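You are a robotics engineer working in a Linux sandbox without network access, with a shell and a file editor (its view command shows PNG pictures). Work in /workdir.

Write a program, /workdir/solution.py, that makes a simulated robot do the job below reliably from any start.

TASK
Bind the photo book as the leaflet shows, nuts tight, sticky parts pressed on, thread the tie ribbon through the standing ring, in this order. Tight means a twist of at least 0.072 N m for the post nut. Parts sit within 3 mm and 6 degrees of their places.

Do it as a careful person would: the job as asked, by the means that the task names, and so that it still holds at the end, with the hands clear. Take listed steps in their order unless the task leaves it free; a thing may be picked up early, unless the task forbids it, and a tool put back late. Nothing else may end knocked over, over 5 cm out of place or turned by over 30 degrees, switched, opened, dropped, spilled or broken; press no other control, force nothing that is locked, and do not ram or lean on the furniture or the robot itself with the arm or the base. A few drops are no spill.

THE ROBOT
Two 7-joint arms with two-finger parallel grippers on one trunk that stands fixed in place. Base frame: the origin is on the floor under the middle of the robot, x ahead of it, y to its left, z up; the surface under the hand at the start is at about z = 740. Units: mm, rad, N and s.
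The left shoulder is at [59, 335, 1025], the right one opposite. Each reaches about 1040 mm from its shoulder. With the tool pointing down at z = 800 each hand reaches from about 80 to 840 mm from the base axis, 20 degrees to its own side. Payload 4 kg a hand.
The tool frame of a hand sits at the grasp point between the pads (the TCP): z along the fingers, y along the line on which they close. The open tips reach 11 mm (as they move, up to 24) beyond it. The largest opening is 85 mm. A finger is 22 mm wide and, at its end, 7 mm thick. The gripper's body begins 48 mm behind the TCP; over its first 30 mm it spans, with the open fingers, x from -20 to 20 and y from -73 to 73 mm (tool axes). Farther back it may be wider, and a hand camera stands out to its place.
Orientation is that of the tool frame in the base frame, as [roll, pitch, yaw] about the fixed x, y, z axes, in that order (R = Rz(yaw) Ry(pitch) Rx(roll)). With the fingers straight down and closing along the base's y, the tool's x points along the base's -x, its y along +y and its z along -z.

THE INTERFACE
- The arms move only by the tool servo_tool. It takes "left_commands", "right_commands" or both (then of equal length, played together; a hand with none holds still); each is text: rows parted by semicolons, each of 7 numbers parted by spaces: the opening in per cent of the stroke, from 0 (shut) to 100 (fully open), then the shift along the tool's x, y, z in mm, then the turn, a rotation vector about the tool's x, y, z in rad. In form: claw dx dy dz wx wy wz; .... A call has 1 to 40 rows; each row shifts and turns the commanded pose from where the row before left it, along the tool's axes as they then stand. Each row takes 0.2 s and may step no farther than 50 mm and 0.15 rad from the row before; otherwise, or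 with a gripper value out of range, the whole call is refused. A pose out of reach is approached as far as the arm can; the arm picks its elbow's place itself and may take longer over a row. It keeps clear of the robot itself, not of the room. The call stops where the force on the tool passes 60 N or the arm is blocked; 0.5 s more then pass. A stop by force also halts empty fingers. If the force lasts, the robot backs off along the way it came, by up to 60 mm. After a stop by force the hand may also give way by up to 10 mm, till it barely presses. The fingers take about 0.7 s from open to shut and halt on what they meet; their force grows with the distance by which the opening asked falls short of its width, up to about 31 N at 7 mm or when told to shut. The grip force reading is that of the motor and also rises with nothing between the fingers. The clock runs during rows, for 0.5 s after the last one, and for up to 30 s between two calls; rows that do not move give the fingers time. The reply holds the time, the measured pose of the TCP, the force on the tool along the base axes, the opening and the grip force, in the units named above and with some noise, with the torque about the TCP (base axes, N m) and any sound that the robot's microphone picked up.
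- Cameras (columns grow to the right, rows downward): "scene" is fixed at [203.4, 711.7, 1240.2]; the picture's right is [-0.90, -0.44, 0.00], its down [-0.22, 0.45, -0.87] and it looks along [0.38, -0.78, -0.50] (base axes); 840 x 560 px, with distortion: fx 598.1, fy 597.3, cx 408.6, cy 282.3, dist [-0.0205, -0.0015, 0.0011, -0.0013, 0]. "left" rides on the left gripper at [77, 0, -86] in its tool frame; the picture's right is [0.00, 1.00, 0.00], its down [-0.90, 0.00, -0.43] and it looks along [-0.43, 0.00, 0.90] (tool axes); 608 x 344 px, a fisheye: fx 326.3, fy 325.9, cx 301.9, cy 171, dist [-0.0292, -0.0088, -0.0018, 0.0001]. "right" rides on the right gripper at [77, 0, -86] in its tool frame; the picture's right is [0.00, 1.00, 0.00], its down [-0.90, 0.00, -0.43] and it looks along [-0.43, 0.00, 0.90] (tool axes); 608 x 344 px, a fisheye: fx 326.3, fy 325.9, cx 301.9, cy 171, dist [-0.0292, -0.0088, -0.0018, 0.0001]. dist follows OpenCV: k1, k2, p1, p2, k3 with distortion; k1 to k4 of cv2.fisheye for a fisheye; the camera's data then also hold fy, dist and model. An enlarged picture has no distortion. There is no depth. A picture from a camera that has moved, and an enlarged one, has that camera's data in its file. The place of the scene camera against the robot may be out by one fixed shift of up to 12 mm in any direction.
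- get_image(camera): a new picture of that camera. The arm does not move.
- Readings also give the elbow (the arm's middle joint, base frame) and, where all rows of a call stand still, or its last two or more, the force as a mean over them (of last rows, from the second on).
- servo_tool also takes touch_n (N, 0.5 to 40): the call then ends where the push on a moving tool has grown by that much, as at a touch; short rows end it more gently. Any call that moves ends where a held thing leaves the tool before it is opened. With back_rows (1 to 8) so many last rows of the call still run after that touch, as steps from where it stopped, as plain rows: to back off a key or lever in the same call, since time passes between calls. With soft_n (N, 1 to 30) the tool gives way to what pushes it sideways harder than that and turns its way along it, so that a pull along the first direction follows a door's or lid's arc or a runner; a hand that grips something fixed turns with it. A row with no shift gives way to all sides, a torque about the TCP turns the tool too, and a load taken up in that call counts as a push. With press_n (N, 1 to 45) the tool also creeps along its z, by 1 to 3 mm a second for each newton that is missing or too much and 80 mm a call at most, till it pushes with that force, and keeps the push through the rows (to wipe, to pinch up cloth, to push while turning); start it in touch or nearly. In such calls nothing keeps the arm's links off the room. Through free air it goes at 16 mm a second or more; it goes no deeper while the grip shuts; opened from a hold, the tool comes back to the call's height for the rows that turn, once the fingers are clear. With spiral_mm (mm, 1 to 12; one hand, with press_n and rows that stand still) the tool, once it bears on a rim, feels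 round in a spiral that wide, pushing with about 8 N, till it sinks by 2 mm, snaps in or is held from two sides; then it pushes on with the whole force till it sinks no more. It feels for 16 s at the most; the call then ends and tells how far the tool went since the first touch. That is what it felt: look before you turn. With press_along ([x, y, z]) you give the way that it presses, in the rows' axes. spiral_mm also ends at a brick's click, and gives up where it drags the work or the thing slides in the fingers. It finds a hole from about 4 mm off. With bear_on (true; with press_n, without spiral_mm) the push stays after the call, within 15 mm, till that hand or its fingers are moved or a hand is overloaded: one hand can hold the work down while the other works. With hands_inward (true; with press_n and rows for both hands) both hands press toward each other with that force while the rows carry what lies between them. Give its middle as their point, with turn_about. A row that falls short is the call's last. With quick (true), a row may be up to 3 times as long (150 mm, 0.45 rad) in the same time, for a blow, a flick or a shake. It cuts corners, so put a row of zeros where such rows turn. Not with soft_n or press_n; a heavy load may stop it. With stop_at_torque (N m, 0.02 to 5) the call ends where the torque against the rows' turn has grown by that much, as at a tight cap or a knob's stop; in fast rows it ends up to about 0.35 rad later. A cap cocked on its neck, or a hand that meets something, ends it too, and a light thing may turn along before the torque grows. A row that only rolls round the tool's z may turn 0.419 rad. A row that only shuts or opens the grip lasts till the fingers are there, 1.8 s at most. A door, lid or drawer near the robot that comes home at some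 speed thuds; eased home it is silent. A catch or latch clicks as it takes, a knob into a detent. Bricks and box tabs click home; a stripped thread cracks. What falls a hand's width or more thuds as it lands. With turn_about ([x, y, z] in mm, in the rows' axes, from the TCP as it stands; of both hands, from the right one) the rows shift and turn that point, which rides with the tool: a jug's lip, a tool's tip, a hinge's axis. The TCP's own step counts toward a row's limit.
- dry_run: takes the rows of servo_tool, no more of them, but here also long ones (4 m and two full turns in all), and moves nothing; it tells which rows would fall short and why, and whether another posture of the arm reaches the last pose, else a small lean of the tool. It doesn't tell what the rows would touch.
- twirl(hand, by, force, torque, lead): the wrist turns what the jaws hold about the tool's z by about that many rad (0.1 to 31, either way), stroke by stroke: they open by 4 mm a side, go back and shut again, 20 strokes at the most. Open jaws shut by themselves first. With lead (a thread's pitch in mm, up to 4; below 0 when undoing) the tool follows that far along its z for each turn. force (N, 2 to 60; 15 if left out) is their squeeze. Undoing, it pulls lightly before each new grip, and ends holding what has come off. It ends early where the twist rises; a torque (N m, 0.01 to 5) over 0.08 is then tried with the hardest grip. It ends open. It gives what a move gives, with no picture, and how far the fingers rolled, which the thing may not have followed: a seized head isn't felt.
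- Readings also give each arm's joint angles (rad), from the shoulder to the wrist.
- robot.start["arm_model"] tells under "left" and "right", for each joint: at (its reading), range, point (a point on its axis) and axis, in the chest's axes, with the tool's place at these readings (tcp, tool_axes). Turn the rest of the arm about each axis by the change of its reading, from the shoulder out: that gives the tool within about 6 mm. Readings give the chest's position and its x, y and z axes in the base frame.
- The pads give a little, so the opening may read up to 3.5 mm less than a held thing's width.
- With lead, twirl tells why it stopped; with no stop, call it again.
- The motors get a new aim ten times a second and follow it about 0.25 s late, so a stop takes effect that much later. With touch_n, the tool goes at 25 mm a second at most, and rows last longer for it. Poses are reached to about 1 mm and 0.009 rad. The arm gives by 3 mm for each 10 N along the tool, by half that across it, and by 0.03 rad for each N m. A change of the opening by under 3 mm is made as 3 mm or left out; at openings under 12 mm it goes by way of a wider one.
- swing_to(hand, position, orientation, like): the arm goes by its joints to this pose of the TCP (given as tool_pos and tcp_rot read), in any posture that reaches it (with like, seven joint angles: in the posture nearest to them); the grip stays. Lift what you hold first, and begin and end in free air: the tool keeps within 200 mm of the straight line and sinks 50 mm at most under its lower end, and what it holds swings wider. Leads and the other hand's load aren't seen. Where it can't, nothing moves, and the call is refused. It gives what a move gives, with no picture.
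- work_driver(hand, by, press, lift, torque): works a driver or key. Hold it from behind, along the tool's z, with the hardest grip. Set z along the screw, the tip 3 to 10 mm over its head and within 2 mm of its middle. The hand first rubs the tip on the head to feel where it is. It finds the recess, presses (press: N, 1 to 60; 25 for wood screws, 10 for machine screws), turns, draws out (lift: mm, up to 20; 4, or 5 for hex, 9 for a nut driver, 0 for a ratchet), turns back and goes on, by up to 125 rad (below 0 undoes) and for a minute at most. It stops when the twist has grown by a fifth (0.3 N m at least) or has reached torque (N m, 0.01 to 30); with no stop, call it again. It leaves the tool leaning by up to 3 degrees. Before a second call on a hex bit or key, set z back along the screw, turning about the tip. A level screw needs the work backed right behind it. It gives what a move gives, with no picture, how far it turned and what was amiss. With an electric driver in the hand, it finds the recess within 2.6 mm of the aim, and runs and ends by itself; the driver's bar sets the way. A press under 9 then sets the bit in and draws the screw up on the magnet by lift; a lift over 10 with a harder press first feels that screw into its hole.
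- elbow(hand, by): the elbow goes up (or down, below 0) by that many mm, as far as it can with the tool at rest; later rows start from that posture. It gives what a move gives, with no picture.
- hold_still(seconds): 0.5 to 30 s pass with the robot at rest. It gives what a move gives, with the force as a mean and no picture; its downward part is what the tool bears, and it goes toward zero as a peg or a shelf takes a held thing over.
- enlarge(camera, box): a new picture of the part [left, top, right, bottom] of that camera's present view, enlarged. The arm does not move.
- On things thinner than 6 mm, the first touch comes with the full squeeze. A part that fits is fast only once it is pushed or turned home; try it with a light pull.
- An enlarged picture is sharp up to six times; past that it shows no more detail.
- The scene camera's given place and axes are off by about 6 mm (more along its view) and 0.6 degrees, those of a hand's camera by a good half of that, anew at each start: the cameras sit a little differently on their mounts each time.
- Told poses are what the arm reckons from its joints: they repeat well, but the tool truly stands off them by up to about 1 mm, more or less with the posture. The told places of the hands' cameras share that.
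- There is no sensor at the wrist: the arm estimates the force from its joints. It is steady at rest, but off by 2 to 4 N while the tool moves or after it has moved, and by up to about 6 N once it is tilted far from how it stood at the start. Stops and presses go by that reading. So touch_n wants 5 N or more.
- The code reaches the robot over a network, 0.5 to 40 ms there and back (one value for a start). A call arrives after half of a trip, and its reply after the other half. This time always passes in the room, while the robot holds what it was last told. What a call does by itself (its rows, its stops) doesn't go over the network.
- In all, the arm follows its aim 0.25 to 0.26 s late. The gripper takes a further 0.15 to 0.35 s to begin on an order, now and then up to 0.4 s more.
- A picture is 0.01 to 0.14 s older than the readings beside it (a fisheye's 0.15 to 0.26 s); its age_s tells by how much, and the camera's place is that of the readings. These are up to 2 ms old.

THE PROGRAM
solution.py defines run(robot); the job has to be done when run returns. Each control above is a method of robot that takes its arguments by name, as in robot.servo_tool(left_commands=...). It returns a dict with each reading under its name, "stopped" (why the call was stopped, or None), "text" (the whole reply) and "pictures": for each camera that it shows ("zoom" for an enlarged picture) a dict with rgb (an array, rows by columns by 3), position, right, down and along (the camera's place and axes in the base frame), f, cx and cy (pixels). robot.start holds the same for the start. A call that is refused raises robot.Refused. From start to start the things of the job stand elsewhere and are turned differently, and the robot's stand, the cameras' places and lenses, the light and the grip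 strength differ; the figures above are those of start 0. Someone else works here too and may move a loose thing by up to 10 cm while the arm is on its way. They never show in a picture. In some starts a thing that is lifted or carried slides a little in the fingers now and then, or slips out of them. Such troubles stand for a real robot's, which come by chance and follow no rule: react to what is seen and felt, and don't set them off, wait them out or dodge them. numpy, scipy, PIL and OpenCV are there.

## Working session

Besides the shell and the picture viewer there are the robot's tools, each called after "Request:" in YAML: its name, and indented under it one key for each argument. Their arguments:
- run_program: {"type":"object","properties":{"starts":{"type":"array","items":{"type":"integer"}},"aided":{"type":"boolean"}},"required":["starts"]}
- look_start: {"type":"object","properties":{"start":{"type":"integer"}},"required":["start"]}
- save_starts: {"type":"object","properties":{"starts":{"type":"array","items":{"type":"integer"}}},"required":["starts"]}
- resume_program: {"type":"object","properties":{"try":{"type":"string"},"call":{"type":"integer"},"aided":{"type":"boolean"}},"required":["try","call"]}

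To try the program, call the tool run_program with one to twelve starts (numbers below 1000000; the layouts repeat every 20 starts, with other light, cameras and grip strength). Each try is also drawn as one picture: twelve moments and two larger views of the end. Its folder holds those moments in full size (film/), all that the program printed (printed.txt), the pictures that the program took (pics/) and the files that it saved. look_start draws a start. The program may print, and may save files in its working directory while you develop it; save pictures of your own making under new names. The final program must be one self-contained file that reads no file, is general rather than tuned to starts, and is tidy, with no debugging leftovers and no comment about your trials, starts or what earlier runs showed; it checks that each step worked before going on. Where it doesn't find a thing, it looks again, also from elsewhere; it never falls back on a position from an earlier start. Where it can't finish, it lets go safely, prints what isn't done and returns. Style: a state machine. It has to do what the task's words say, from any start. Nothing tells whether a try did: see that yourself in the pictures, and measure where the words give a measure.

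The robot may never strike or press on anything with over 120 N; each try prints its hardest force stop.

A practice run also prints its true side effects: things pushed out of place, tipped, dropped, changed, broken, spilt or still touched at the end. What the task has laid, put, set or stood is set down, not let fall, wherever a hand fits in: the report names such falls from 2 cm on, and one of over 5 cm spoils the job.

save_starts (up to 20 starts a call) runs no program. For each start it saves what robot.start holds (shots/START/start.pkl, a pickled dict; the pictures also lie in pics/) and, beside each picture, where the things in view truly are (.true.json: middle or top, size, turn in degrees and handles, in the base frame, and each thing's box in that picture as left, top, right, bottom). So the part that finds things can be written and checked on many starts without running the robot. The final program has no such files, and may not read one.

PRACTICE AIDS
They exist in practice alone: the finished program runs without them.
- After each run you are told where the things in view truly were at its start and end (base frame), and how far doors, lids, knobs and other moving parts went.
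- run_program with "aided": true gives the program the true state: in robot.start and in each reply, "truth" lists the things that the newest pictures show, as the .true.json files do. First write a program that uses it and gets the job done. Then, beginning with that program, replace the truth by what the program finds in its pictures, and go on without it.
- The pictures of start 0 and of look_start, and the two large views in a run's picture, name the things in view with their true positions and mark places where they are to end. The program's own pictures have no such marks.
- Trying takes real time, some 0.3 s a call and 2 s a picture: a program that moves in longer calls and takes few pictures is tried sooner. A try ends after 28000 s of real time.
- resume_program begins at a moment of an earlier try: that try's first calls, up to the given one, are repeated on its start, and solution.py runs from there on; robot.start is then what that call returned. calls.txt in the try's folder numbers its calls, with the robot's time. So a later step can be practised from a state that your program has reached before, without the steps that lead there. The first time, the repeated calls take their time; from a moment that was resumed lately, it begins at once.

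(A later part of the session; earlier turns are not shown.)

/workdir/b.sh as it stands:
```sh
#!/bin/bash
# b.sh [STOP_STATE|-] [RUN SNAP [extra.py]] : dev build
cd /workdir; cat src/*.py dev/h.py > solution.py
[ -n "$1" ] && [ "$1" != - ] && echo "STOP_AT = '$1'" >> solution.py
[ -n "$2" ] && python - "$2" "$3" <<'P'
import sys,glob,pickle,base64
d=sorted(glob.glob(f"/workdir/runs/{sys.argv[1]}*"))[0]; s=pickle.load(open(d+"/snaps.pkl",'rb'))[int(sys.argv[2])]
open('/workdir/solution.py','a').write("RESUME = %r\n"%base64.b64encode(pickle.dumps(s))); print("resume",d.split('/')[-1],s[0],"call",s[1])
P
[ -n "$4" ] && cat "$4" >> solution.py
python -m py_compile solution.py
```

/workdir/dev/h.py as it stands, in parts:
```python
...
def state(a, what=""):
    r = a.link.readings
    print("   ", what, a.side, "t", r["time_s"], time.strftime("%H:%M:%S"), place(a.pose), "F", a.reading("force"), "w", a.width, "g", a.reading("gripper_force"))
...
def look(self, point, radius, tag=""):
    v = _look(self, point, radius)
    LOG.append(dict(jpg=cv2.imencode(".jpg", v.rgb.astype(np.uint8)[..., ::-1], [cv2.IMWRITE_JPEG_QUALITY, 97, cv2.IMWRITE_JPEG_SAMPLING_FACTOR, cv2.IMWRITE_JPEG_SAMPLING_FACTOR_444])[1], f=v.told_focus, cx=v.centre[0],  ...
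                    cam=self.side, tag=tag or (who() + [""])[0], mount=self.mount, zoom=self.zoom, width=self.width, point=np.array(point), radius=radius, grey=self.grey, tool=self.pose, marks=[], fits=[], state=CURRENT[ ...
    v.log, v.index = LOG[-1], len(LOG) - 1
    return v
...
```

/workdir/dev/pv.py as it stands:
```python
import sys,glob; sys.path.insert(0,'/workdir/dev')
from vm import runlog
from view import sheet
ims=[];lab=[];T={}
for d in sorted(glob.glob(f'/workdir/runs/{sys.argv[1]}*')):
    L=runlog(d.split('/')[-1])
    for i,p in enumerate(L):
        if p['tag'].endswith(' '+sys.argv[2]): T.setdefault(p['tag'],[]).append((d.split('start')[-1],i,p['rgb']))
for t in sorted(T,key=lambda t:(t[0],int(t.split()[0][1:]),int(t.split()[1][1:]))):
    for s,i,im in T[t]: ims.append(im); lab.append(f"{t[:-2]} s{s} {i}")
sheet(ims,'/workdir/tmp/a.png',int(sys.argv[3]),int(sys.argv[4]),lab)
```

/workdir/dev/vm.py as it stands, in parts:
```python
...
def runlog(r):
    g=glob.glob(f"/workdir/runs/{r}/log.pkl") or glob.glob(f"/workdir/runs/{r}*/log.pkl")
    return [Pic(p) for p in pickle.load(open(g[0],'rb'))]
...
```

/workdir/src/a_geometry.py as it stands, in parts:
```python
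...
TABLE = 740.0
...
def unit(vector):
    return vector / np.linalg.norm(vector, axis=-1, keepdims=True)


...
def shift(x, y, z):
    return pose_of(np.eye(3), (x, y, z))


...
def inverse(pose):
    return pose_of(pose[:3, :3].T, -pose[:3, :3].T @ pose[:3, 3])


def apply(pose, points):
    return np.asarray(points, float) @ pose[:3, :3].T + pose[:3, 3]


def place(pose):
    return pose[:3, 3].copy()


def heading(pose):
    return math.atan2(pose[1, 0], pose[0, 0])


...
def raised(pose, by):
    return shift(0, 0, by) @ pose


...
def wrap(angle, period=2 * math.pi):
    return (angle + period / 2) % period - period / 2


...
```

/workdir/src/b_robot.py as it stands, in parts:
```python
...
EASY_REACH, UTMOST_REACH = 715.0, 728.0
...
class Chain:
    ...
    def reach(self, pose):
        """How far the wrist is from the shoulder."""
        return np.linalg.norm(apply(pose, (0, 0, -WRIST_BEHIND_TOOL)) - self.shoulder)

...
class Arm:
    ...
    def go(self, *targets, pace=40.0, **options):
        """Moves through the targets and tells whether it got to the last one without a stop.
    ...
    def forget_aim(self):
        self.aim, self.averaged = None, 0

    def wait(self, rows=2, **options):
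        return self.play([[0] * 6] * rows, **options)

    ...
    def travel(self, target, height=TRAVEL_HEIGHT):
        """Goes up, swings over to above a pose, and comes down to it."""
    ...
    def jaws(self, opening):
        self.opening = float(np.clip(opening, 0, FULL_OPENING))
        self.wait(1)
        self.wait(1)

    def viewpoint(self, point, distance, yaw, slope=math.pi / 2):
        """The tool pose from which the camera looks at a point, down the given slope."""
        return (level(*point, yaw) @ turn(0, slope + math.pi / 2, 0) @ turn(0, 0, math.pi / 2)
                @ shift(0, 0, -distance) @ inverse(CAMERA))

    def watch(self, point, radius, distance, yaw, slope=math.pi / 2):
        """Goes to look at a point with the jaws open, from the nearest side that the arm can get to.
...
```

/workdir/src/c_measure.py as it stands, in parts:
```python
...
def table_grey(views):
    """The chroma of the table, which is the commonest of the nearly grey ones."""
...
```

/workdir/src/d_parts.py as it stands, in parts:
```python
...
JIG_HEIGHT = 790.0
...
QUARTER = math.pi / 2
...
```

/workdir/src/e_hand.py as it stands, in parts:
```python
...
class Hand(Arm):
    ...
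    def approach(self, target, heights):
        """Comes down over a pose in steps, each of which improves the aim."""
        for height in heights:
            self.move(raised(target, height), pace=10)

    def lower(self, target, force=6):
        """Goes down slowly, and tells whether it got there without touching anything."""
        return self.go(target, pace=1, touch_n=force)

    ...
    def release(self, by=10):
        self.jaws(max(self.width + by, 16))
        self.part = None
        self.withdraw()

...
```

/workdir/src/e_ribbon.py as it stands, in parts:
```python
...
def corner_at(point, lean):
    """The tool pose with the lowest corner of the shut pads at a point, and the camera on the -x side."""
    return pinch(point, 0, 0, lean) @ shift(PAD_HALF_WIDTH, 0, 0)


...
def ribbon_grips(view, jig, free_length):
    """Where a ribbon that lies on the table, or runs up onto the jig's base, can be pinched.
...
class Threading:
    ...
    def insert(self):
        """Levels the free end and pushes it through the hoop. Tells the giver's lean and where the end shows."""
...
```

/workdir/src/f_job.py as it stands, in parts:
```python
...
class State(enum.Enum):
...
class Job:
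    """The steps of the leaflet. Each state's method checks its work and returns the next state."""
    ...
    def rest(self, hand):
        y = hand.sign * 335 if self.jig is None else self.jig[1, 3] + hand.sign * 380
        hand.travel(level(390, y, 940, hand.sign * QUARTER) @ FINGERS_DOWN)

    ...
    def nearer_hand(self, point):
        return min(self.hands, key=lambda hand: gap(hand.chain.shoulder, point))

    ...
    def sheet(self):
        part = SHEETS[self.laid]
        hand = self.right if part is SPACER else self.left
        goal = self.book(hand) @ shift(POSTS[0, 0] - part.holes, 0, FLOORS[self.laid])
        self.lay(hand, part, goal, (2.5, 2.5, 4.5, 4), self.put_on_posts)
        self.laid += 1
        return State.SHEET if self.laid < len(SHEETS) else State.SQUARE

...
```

```bash
cd /workdir; diff src_bak_046/e_ribbon.py src/e_ribbon.py | head -150; ls runs/049_start9; grep -n "press_n" runs/049_start9/calls.txt | head -5 | cut -c1-300
```

```text
4c4
< FREE_END = 22.0
---
> FREE_END = 27.0
6c6,7
< PICKING_LEANS = np.radians([18, 20, 22])
---
> RAMP_LENGTH = 35.0
> PINCHING_LEANS = np.radians(np.arange(2, 25))
16,30c17,52
< def ribbon_ends(view):
<     """Where a ribbon that lies on the table can be taken near an end, with x pointing to that end."""
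<     points = grid_on(level(*view.middle[:2], TABLE), 1.1 * view.radius, 0.7)
<     points = points[view.sample(points, solid(view, RIBBON, 1, 1.5)) > 0.5]
<     ends = []
<     for point in points[::3]:
<         close = points[np.linalg.norm(points - point, axis=1) < 10]
<         lopsided = np.linalg.norm(point - close.mean(0))
<         if lopsided > 3.8 and 50 < len(close) < 130:
<             ends.append((lopsided, point))
<     grips = []
<     for _, end in sorted(ends, key=lambda pair: -pair[0]):
<         distances = np.linalg.norm(points - end, axis=1)
<         stretch = points[abs(distances - FREE_END) < 2]
<         if len(stretch) < 15 or np.ptp(stretch, axis=0).max() > 9 or not view.shows(2 * end - stretch.mean(0)):
---
> def off_base(jig, points):
>     """How far points lie outside the outline of the jig's base."""
>     return (abs(apply(inverse(jig @ JIG_BASE), points)[..., :2]) - np.array(JIG_SIZE) / 2).max(-1)
> 
> 
> def ribbon_grips(view, jig, free_length):
>     """Where a ribbon that lies on the table, or runs up onto the jig's base, can be pinched.
> 
>     Returns the places near a clear end, with x pointing to it, and those on any straight stretch.
>     """
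>     grid = grid_on(level(*view.middle[:2], TABLE), 1.1 * view.radius, 0.7)
>     grid[..., 2] += (JIG_HEIGHT + JIG_FLOOR - TABLE) * np.clip(1 - off_base(jig, grid) / RAMP_LENGTH, 0, 1) ** 2
>     points = grid[view.sample(grid, solid(view, RIBBON, 1, 1.5)) > 0.5]
>     if len(points) < 100:
>         return [], []
>     tree = spatial.cKDTree(points)
>     paths = csgraph.dijkstra(tree.sparse_distance_matrix(tree, 1.7).tocsr(), indices=range(0, len(points), 4), limit=free_length + 14)
> 
>     def grip_at(point, way):
>         grip = level(*point[:2], TABLE, math.atan2(way[1], way[0]))
>         soles = apply(grip, lattice(np.arange(-22.5, 3, 3), span(15, 5)))
>         return [grip] if off_base(jig, soles).min() > 1.5 and view.share(GREY, soles) + view.share(RIBBON, soles) > 0.6 else []
> 
>     ends, stretches = [], []
>     lopsided = np.array([np.linalg.norm(point - points[path < 10].mean(0)) for point, path in zip(points[::4], paths)])
>     for index in np.argsort(-lopsided):
>         point, path = points[4 * index], paths[index]
>         close = points[path < 10]
>         if lopsided[index] < 0.5 and 100 < len(close) < 240 and index % 3 == 0:
>             way = np.linalg.svd(close - close.mean(0), full_matrices=False)[2][0]
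>             stretches += grip_at(point, way * np.sign(-way @ jig[:3, 1]))
>         beyond = 3 * point - 2 * close.mean(0)
>         if lopsided[index] < 3.8 or not 45 < len(close) < 130 or not view.shows(beyond) or gap(beyond, view.middle) > 1.1 * view.radius:
>             continue
>         before, held, behind = (points[abs(path - free_length - further) < 1.5] for further in (-6, 0, 12))
>         if min(map(len, (before, held, behind))) < 10 or np.ptp(behind, axis=0).max() > 9:
32,35c54,59
<         way = points[distances < 6].mean(0) - stretch.mean(0)
<         if all(gap(place(grip), stretch.mean(0)) > 10 for grip in grips):
<             grips.append(level(*stretch.mean(0), math.atan2(way[1], way[0])))
<     return grips
---
>         for grip in grip_at(held.mean(0), before.mean(0) - behind.mean(0)):
>             x, y, _ = apply(inverse(grip), points).T
>             strays = np.sum((abs(x + PAD_HALF_WIDTH) < PAD_HALF_WIDTH) & (abs(abs(y) - 10) < 3.5))
>             if strays < 20 and all(gap(place(grip), place(end)) > 10 for end in ends):
>                 ends.append(grip)
>     return ends, stretches
50,51c74,76
<     Places are given in the hoop's frame, whose x points to the robot. The taker leans back so far
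<     that its camera looks through the hoop.
---
>     A pinch on the flat table holds poorly, so the end is first laid over the edge of the jig's base,
>     where it rises off the table like a ramp. Places near the hoop are given in its frame, whose x
>     points to the robot. The taker leans back so far that its camera looks through the hoop.
54,56c79,81
<     def __init__(self, giver, taker, hoop):
<         self.giver, self.taker, self.hoop = giver, taker, hoop
<         self.source = None
---
>     def __init__(self, giver, taker, jig, hoop):
>         self.giver, self.taker, self.jig, self.hoop = giver, taker, jig, hoop
>         self.ramp = jig @ JIG_BASE @ level(0, JIG_SIZE[1] / 2 + 10, TABLE - JIG_HEIGHT - JIG_FLOOR, -QUARTER)
69a95,154
>     def pinching(self, grip):
>         """The giver's most upright pose for a grip on the table, or None."""
>         poses = (grip @ corner_at((0, 0, 0), lean) for lean in PINCHING_LEANS)
>         pose = next((pose for pose in poses if self.giver.chain.reach(raised(pose, 30)) < UTMOST_REACH - 2), None)
>         return pose if pose is not None and self.giver.can_work(pose) else None
> 
>     def pinch_up(self, target):
>         giver = self.giver
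>         giver.opening = 15
>         giver.travel(raised(target, 30))
>         giver.approach(target, (20, 16))
>         if not giver.go(raised(target, 4), pace=3, touch_n=7) or giver.lower(raised(target, -8), 5):
>             raise Trouble("the fingers do not come down on the table at the ribbon")
>         giver.wait(4, press_n=12)
>         giver.opening = 0
>         giver.wait(8, press_n=12)
>         giver.forget_aim()
>         giver.go(raised(target, 30), pace=6)
> 
>     def lay_down(self, target, height):
>         giver = self.giver
>         giver.move(raised(target, 32), pace=8)
>         giver.go(raised(target, height), pace=4, touch_n=7)
>         giver.release(16)
> 
>     def fetch(self):
>         """Gets a firm hold near an end of the ribbon, after moving it about as often as that takes."""
>         giver, local = self.giver, inverse(self.ramp)
>         for count in range(12):
>             further, (ahead, yaw) = (0, 3, -3)[count % 3], ((-45, 180), (-45, 160), (-70, 200), (-110, 180))[count % 4]
>             view = giver.watch(apply(self.ramp, (ahead, 0, 0)), 100, 250, giver.sign * math.radians(yaw))
>             ends, stretches = ribbon_grips(view, self.jig, FREE_END)
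>             ends = [end for end in ends if abs(heading(local @ end)) < 1.7 and abs((local @ end)[1, 3]) < 55 and self.pinching(end) is not None]
>             if ends:
>                 end = min(ends, key=lambda grip: gap(place(grip), place(self.ramp)) + 40 * abs(heading(local @ grip)))
>                 x, y, _ = place(local @ end)
>                 if abs(x) < 6 and abs(heading(local @ end)) < 0.45:
>                     return self.pinch_up(self.pinching(end))
>                 self.pinch_up(self.pinching(end @ shift(-further, 0, 0)))
>                 self.lay_down(self.pinching(self.ramp @ shift(-further, np.clip(y, -20, 20), 0)), 13)
>                 continue
>             stretches = [grip for grip in stretches if abs(heading(local @ grip)) < 1.2 and abs((local @ grip)[1, 3]) < 55]
>             if stretches:
>                 grip = max(stretches, key=lambda pose: (local @ pose)[0, 3]) @ shift(-3 - further, 0, 0)
>                 x, y, _ = place(local @ grip)
>                 goals = (self.pinching(self.ramp @ shift(x - back, 0.5 * y, 0)) for back in range(70, 10, -10))
>                 target, goal = self.pinching(grip), next((pose for pose in goals if pose is not None), None)
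>                 if target is not None and goal is not None:
>                     self.pinch_up(target)
>                     self.lay_down(goal, 4)
>         raise Trouble("no end of the ribbon can be got hold of")
> 
>     def bring(self):
>         """Lifts the end to behind the hoop, and brings the taker up from its own side."""
>         giver, taker = self.giver, self.taker
>         behind = self.giving((-48, 0, 12), min(self.leans, key=lambda lean: abs(lean - 0.1)))
>         giver.move(giver.overhead(giver.pose, behind[2, 3], UTMOST_REACH), giver.overhead(behind, 0, UTMOST_REACH), pace=12)
>         taker.opening = 0
>         taker.travel(self.taking((60, -taker.sign * 190, 55)))
> 
calls.txt
film
film.png
log.pkl
out.txt
pics
printed.txt
snaps.pkl
solution.py
```

```bash
cd /workdir; python - <<'E'
import sys; sys.path.insert(0,'dev')
from vm import *
ims=[];lab=[]
for r,ids in (("049_start15",[58,59,60,61]),("049_start0",[38,39,40,41]),("049_start8",[41,42,43,44,45,46,47,48,49,50,51,52])):
    L=runlog(r)
    for i in ids: ims.append(L[i]['rgb']); lab.append(f"{r} {i}")
sheet(ims,'tmp/a.png',5,390,lab)
E
```

```text
(no output)
```

View /workdir/tmp/a.png

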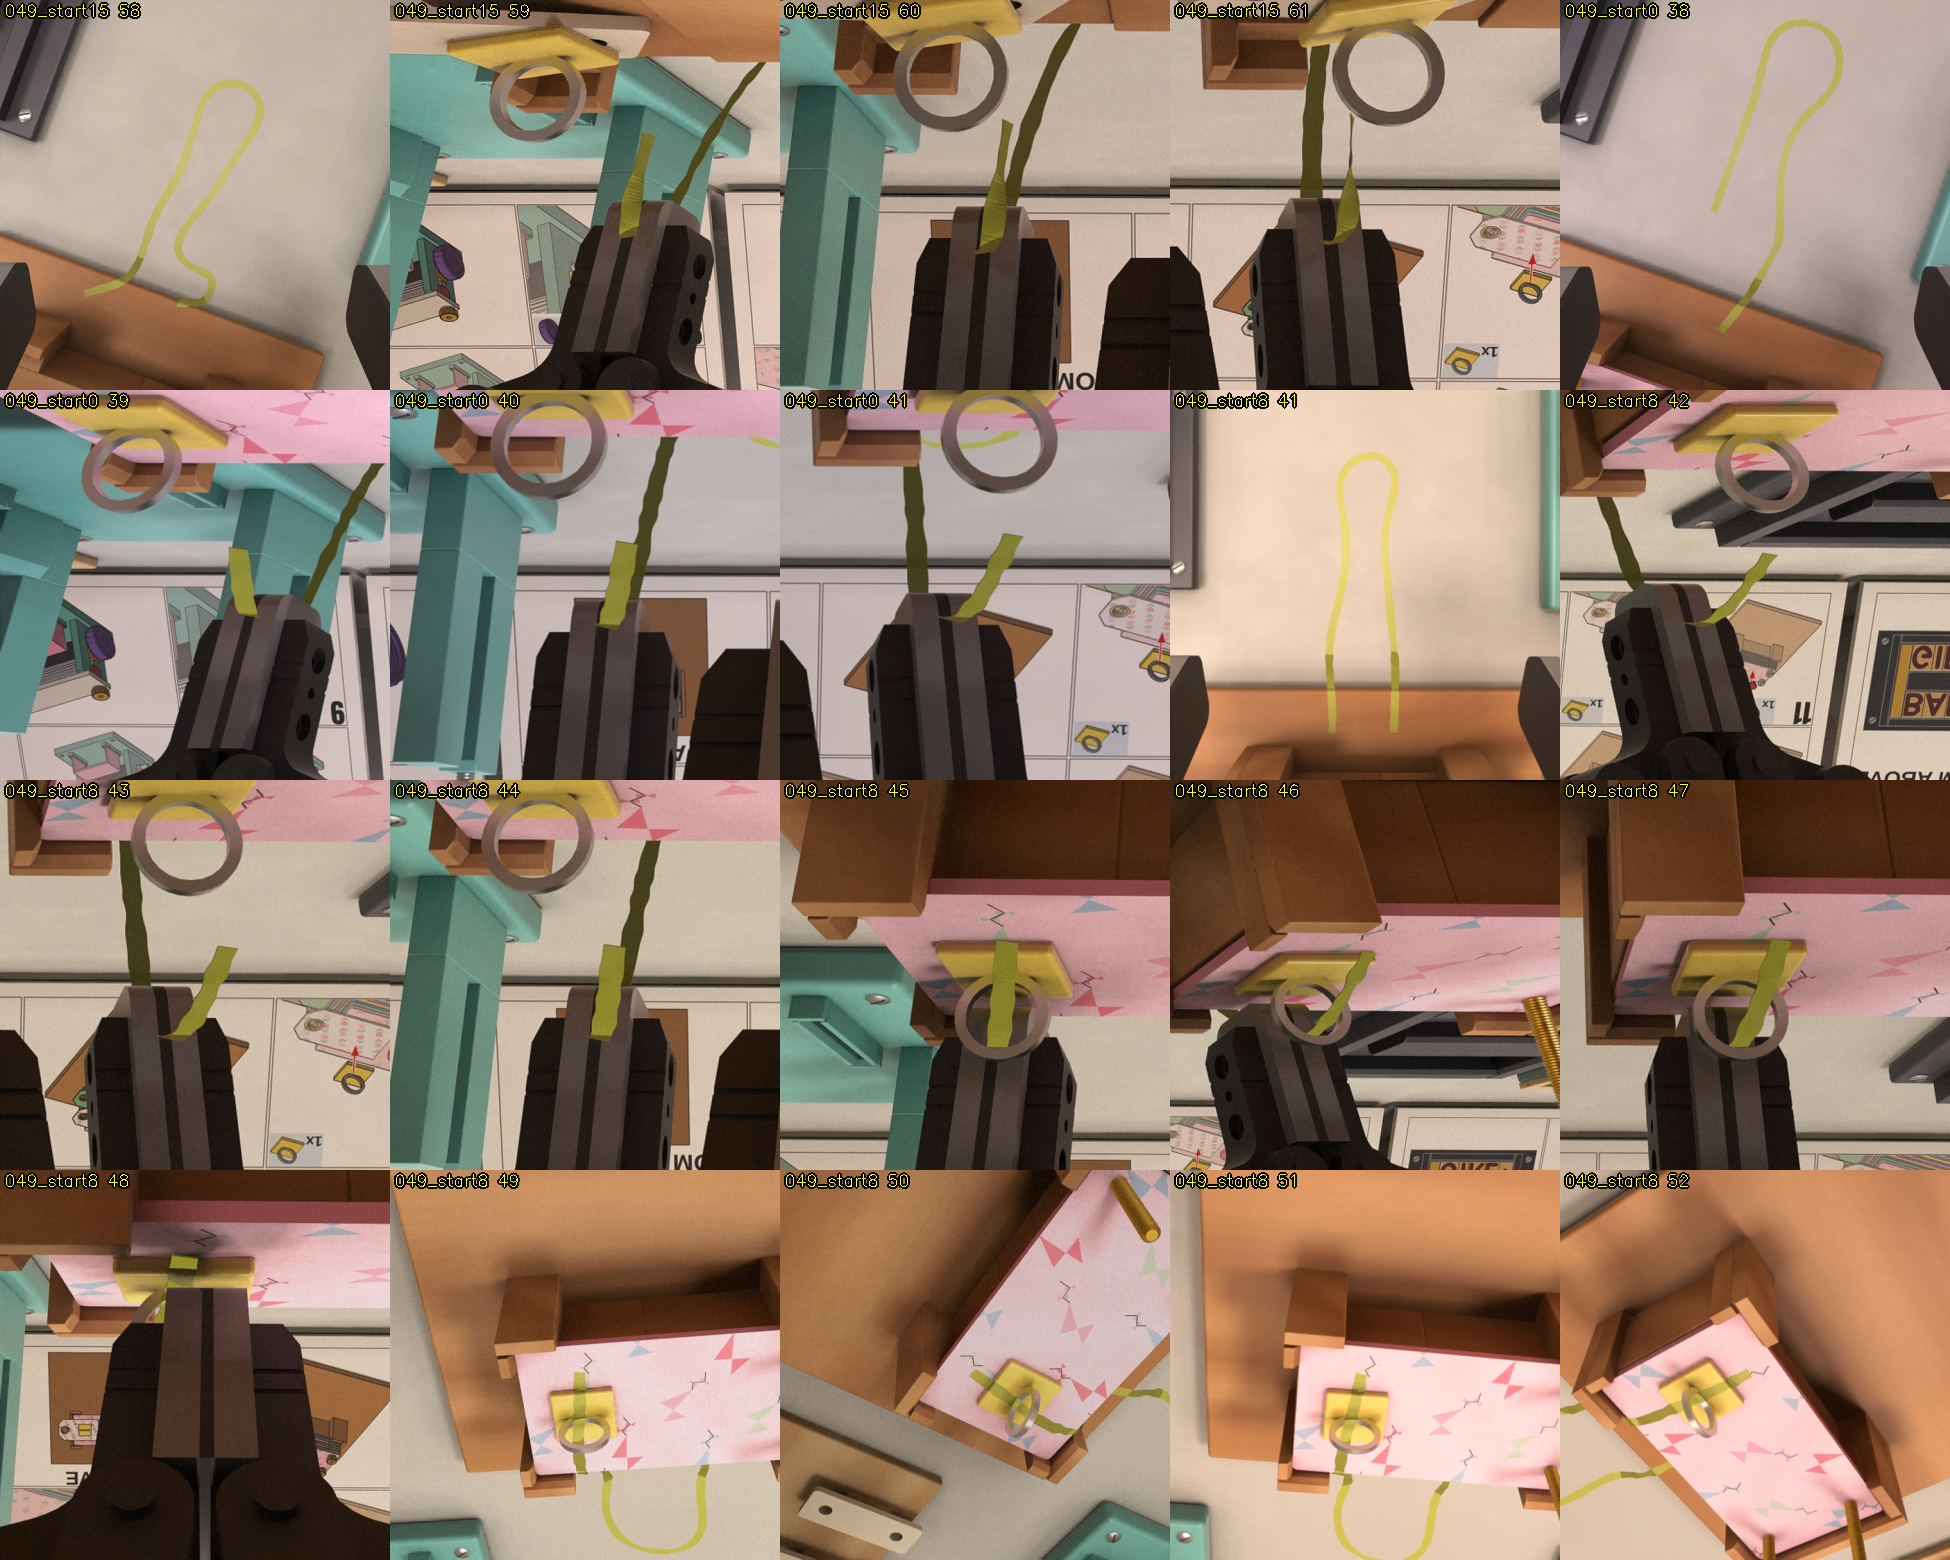

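```bash
cd /workdir; python dev/pv.py 04[78] b 8 240; grep -n "def viewpoint" -A4 src/b_robot.py | head
```

```text
309:    def viewpoint(self, point, distance, yaw, slope=math.pi / 2):
310-        """The tool pose from which the camera looks at a point, down the given slope."""
311-        return (level(*point, yaw) @ turn(0, slope + math.pi / 2, 0) @ turn(0, 0, math.pi / 2)
312-                @ shift(0, 0, -distance) @ inverse(CAMERA))
313-
```

View /workdir/tmp/a.png

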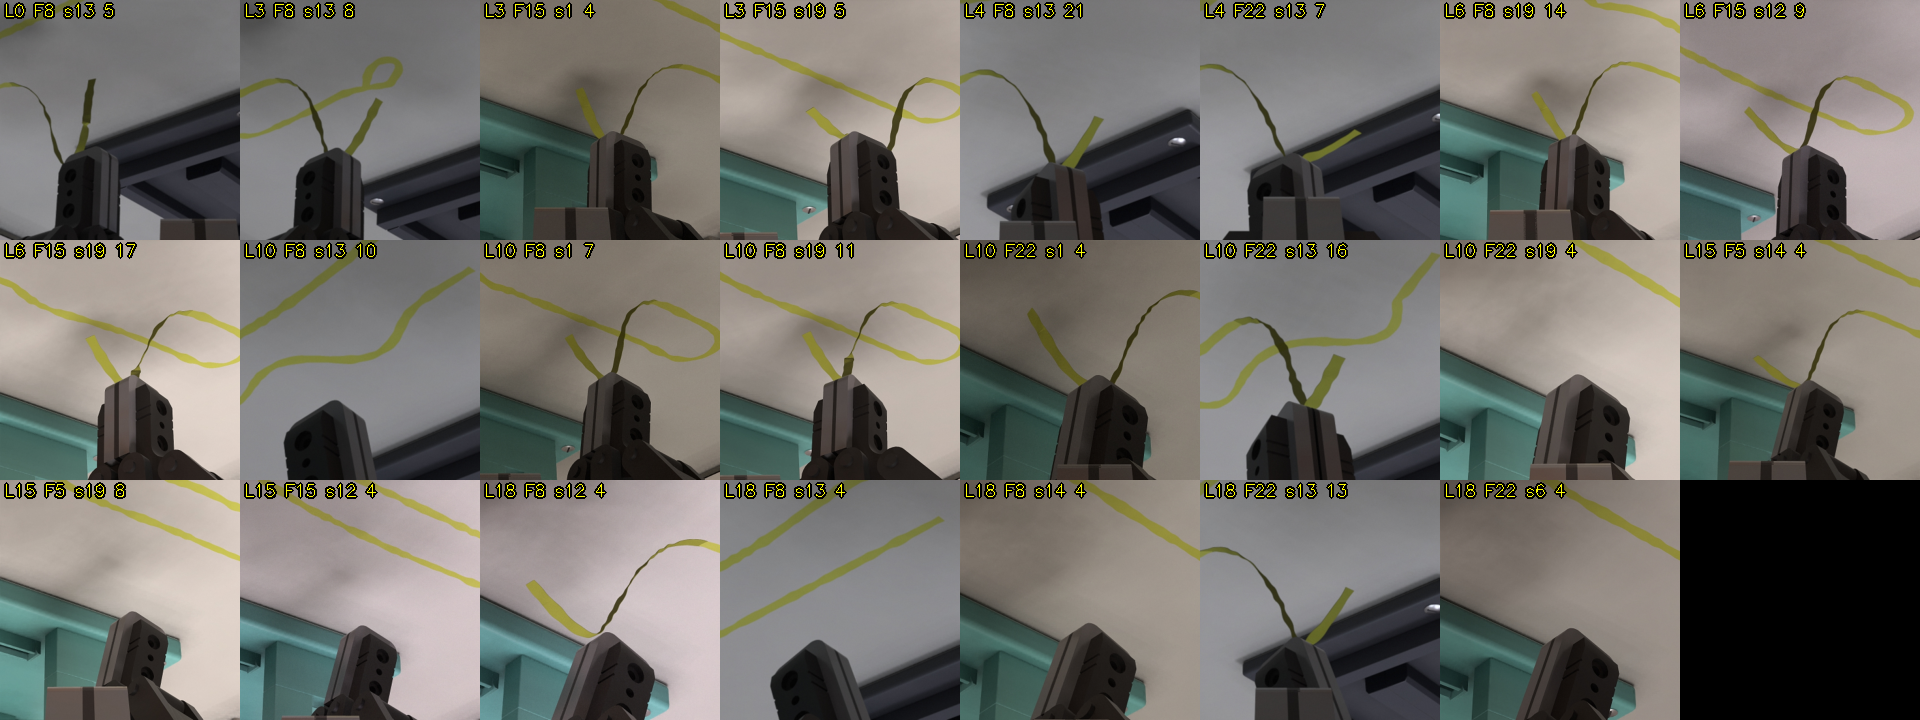

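```bash
cd /workdir; cat > dev/x8.py <<'E'
# pinch experiment 2
def _cal(self):
    import random
    giver = self.nearer_hand(apply(self.jig, (34, 0, 0))); other = self.left if giver is self.right else self.right
    self.rest(other)
    P = apply(self.jig, (0, 120, TABLE - JIG_HEIGHT))
    giver.grey = table_grey([giver.watch(P, 100, 250, giver.sign * math.pi)]); other.grey = giver.grey
    trials = [(l, f, o) for l in (0, 12) for f in (8, 30) for o in (0, 0.5, 1.0)]
    random.Random(int(self.jig[0, 3] * 1000)).shuffle(trials)
    other.opening = 0; other.travel(other.viewpoint(P + (-10, 0, 35), 330, -other.sign * math.radians(60), math.radians(32)))
    for n, (lean, force, opening) in enumerate(trials):
        try:
            view = giver.watch(P, 85, 220, giver.sign * math.pi)
            ends, stretches = ribbon_grips(view, self.jig, 23)
            loc = lambda e: inverse(self.jig) @ e
            ok = lambda e: abs(wrap(heading(loc(e)) + QUARTER)) < 0.6 and abs(loc(e)[0, 3]) < 50 and 95 < loc(e)[1, 3] < 165
            ends = sorted(filter(ok, ends), key=lambda e: e[1, 3])
            kind = "E" if ends else "S"
            ends = ends or sorted(filter(ok, stretches), key=lambda e: abs(loc(e)[1, 3] - 125))[:1]
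            if not ends: print("no ends"); break
            end = ends[n % len(ends)]
            target = end @ corner_at((0, 0, 0), math.radians(lean))
            target = shift(*(0.11 * force * unit((giver.chain.shoulder - place(target)) * (1, 1, 0)))) @ target
            if giver.chain.reach(raised(target, 30)) > UTMOST_REACH: print("reach", lean); continue
            giver.opening = 15
            giver.travel(raised(target, 20)); giver.approach(target, (10, 6))
            giver.lower(raised(target, -8), 5); state(giver, "touch")
            giver.wait(4, press_n=force); state(giver, "pressed")
            giver.opening = opening
            giver.wait(8, press_n=force); state(giver, "shut"); giver.forget_aim()
            giver.go(raised(target, 30), pace=6)
            up = shift(-20, 0, 38) @ target
            giver.go(up, pace=8); giver.wait(20); state(giver, f"TRIAL L{lean} F{force} O{opening} {kind}")
            other.look(apply(up, (-11, 0, 24)) - (0, 0, 8), 30, f"L{lean} F{force} O{opening} {kind} b")
            giver.go(shift(-12, 0, 16) @ target, shift(2, 0, 3) @ target, pace=6); giver.release(16)
        except Trouble as t:
            print("TROUBLE", t); giver.jaws(16); giver.go(raised(giver.pose, 30))
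    return State.DONE
Job.calibrate = _cal
E
./b.sh - "" "" dev/x8.py
```

```text
(no output)
```

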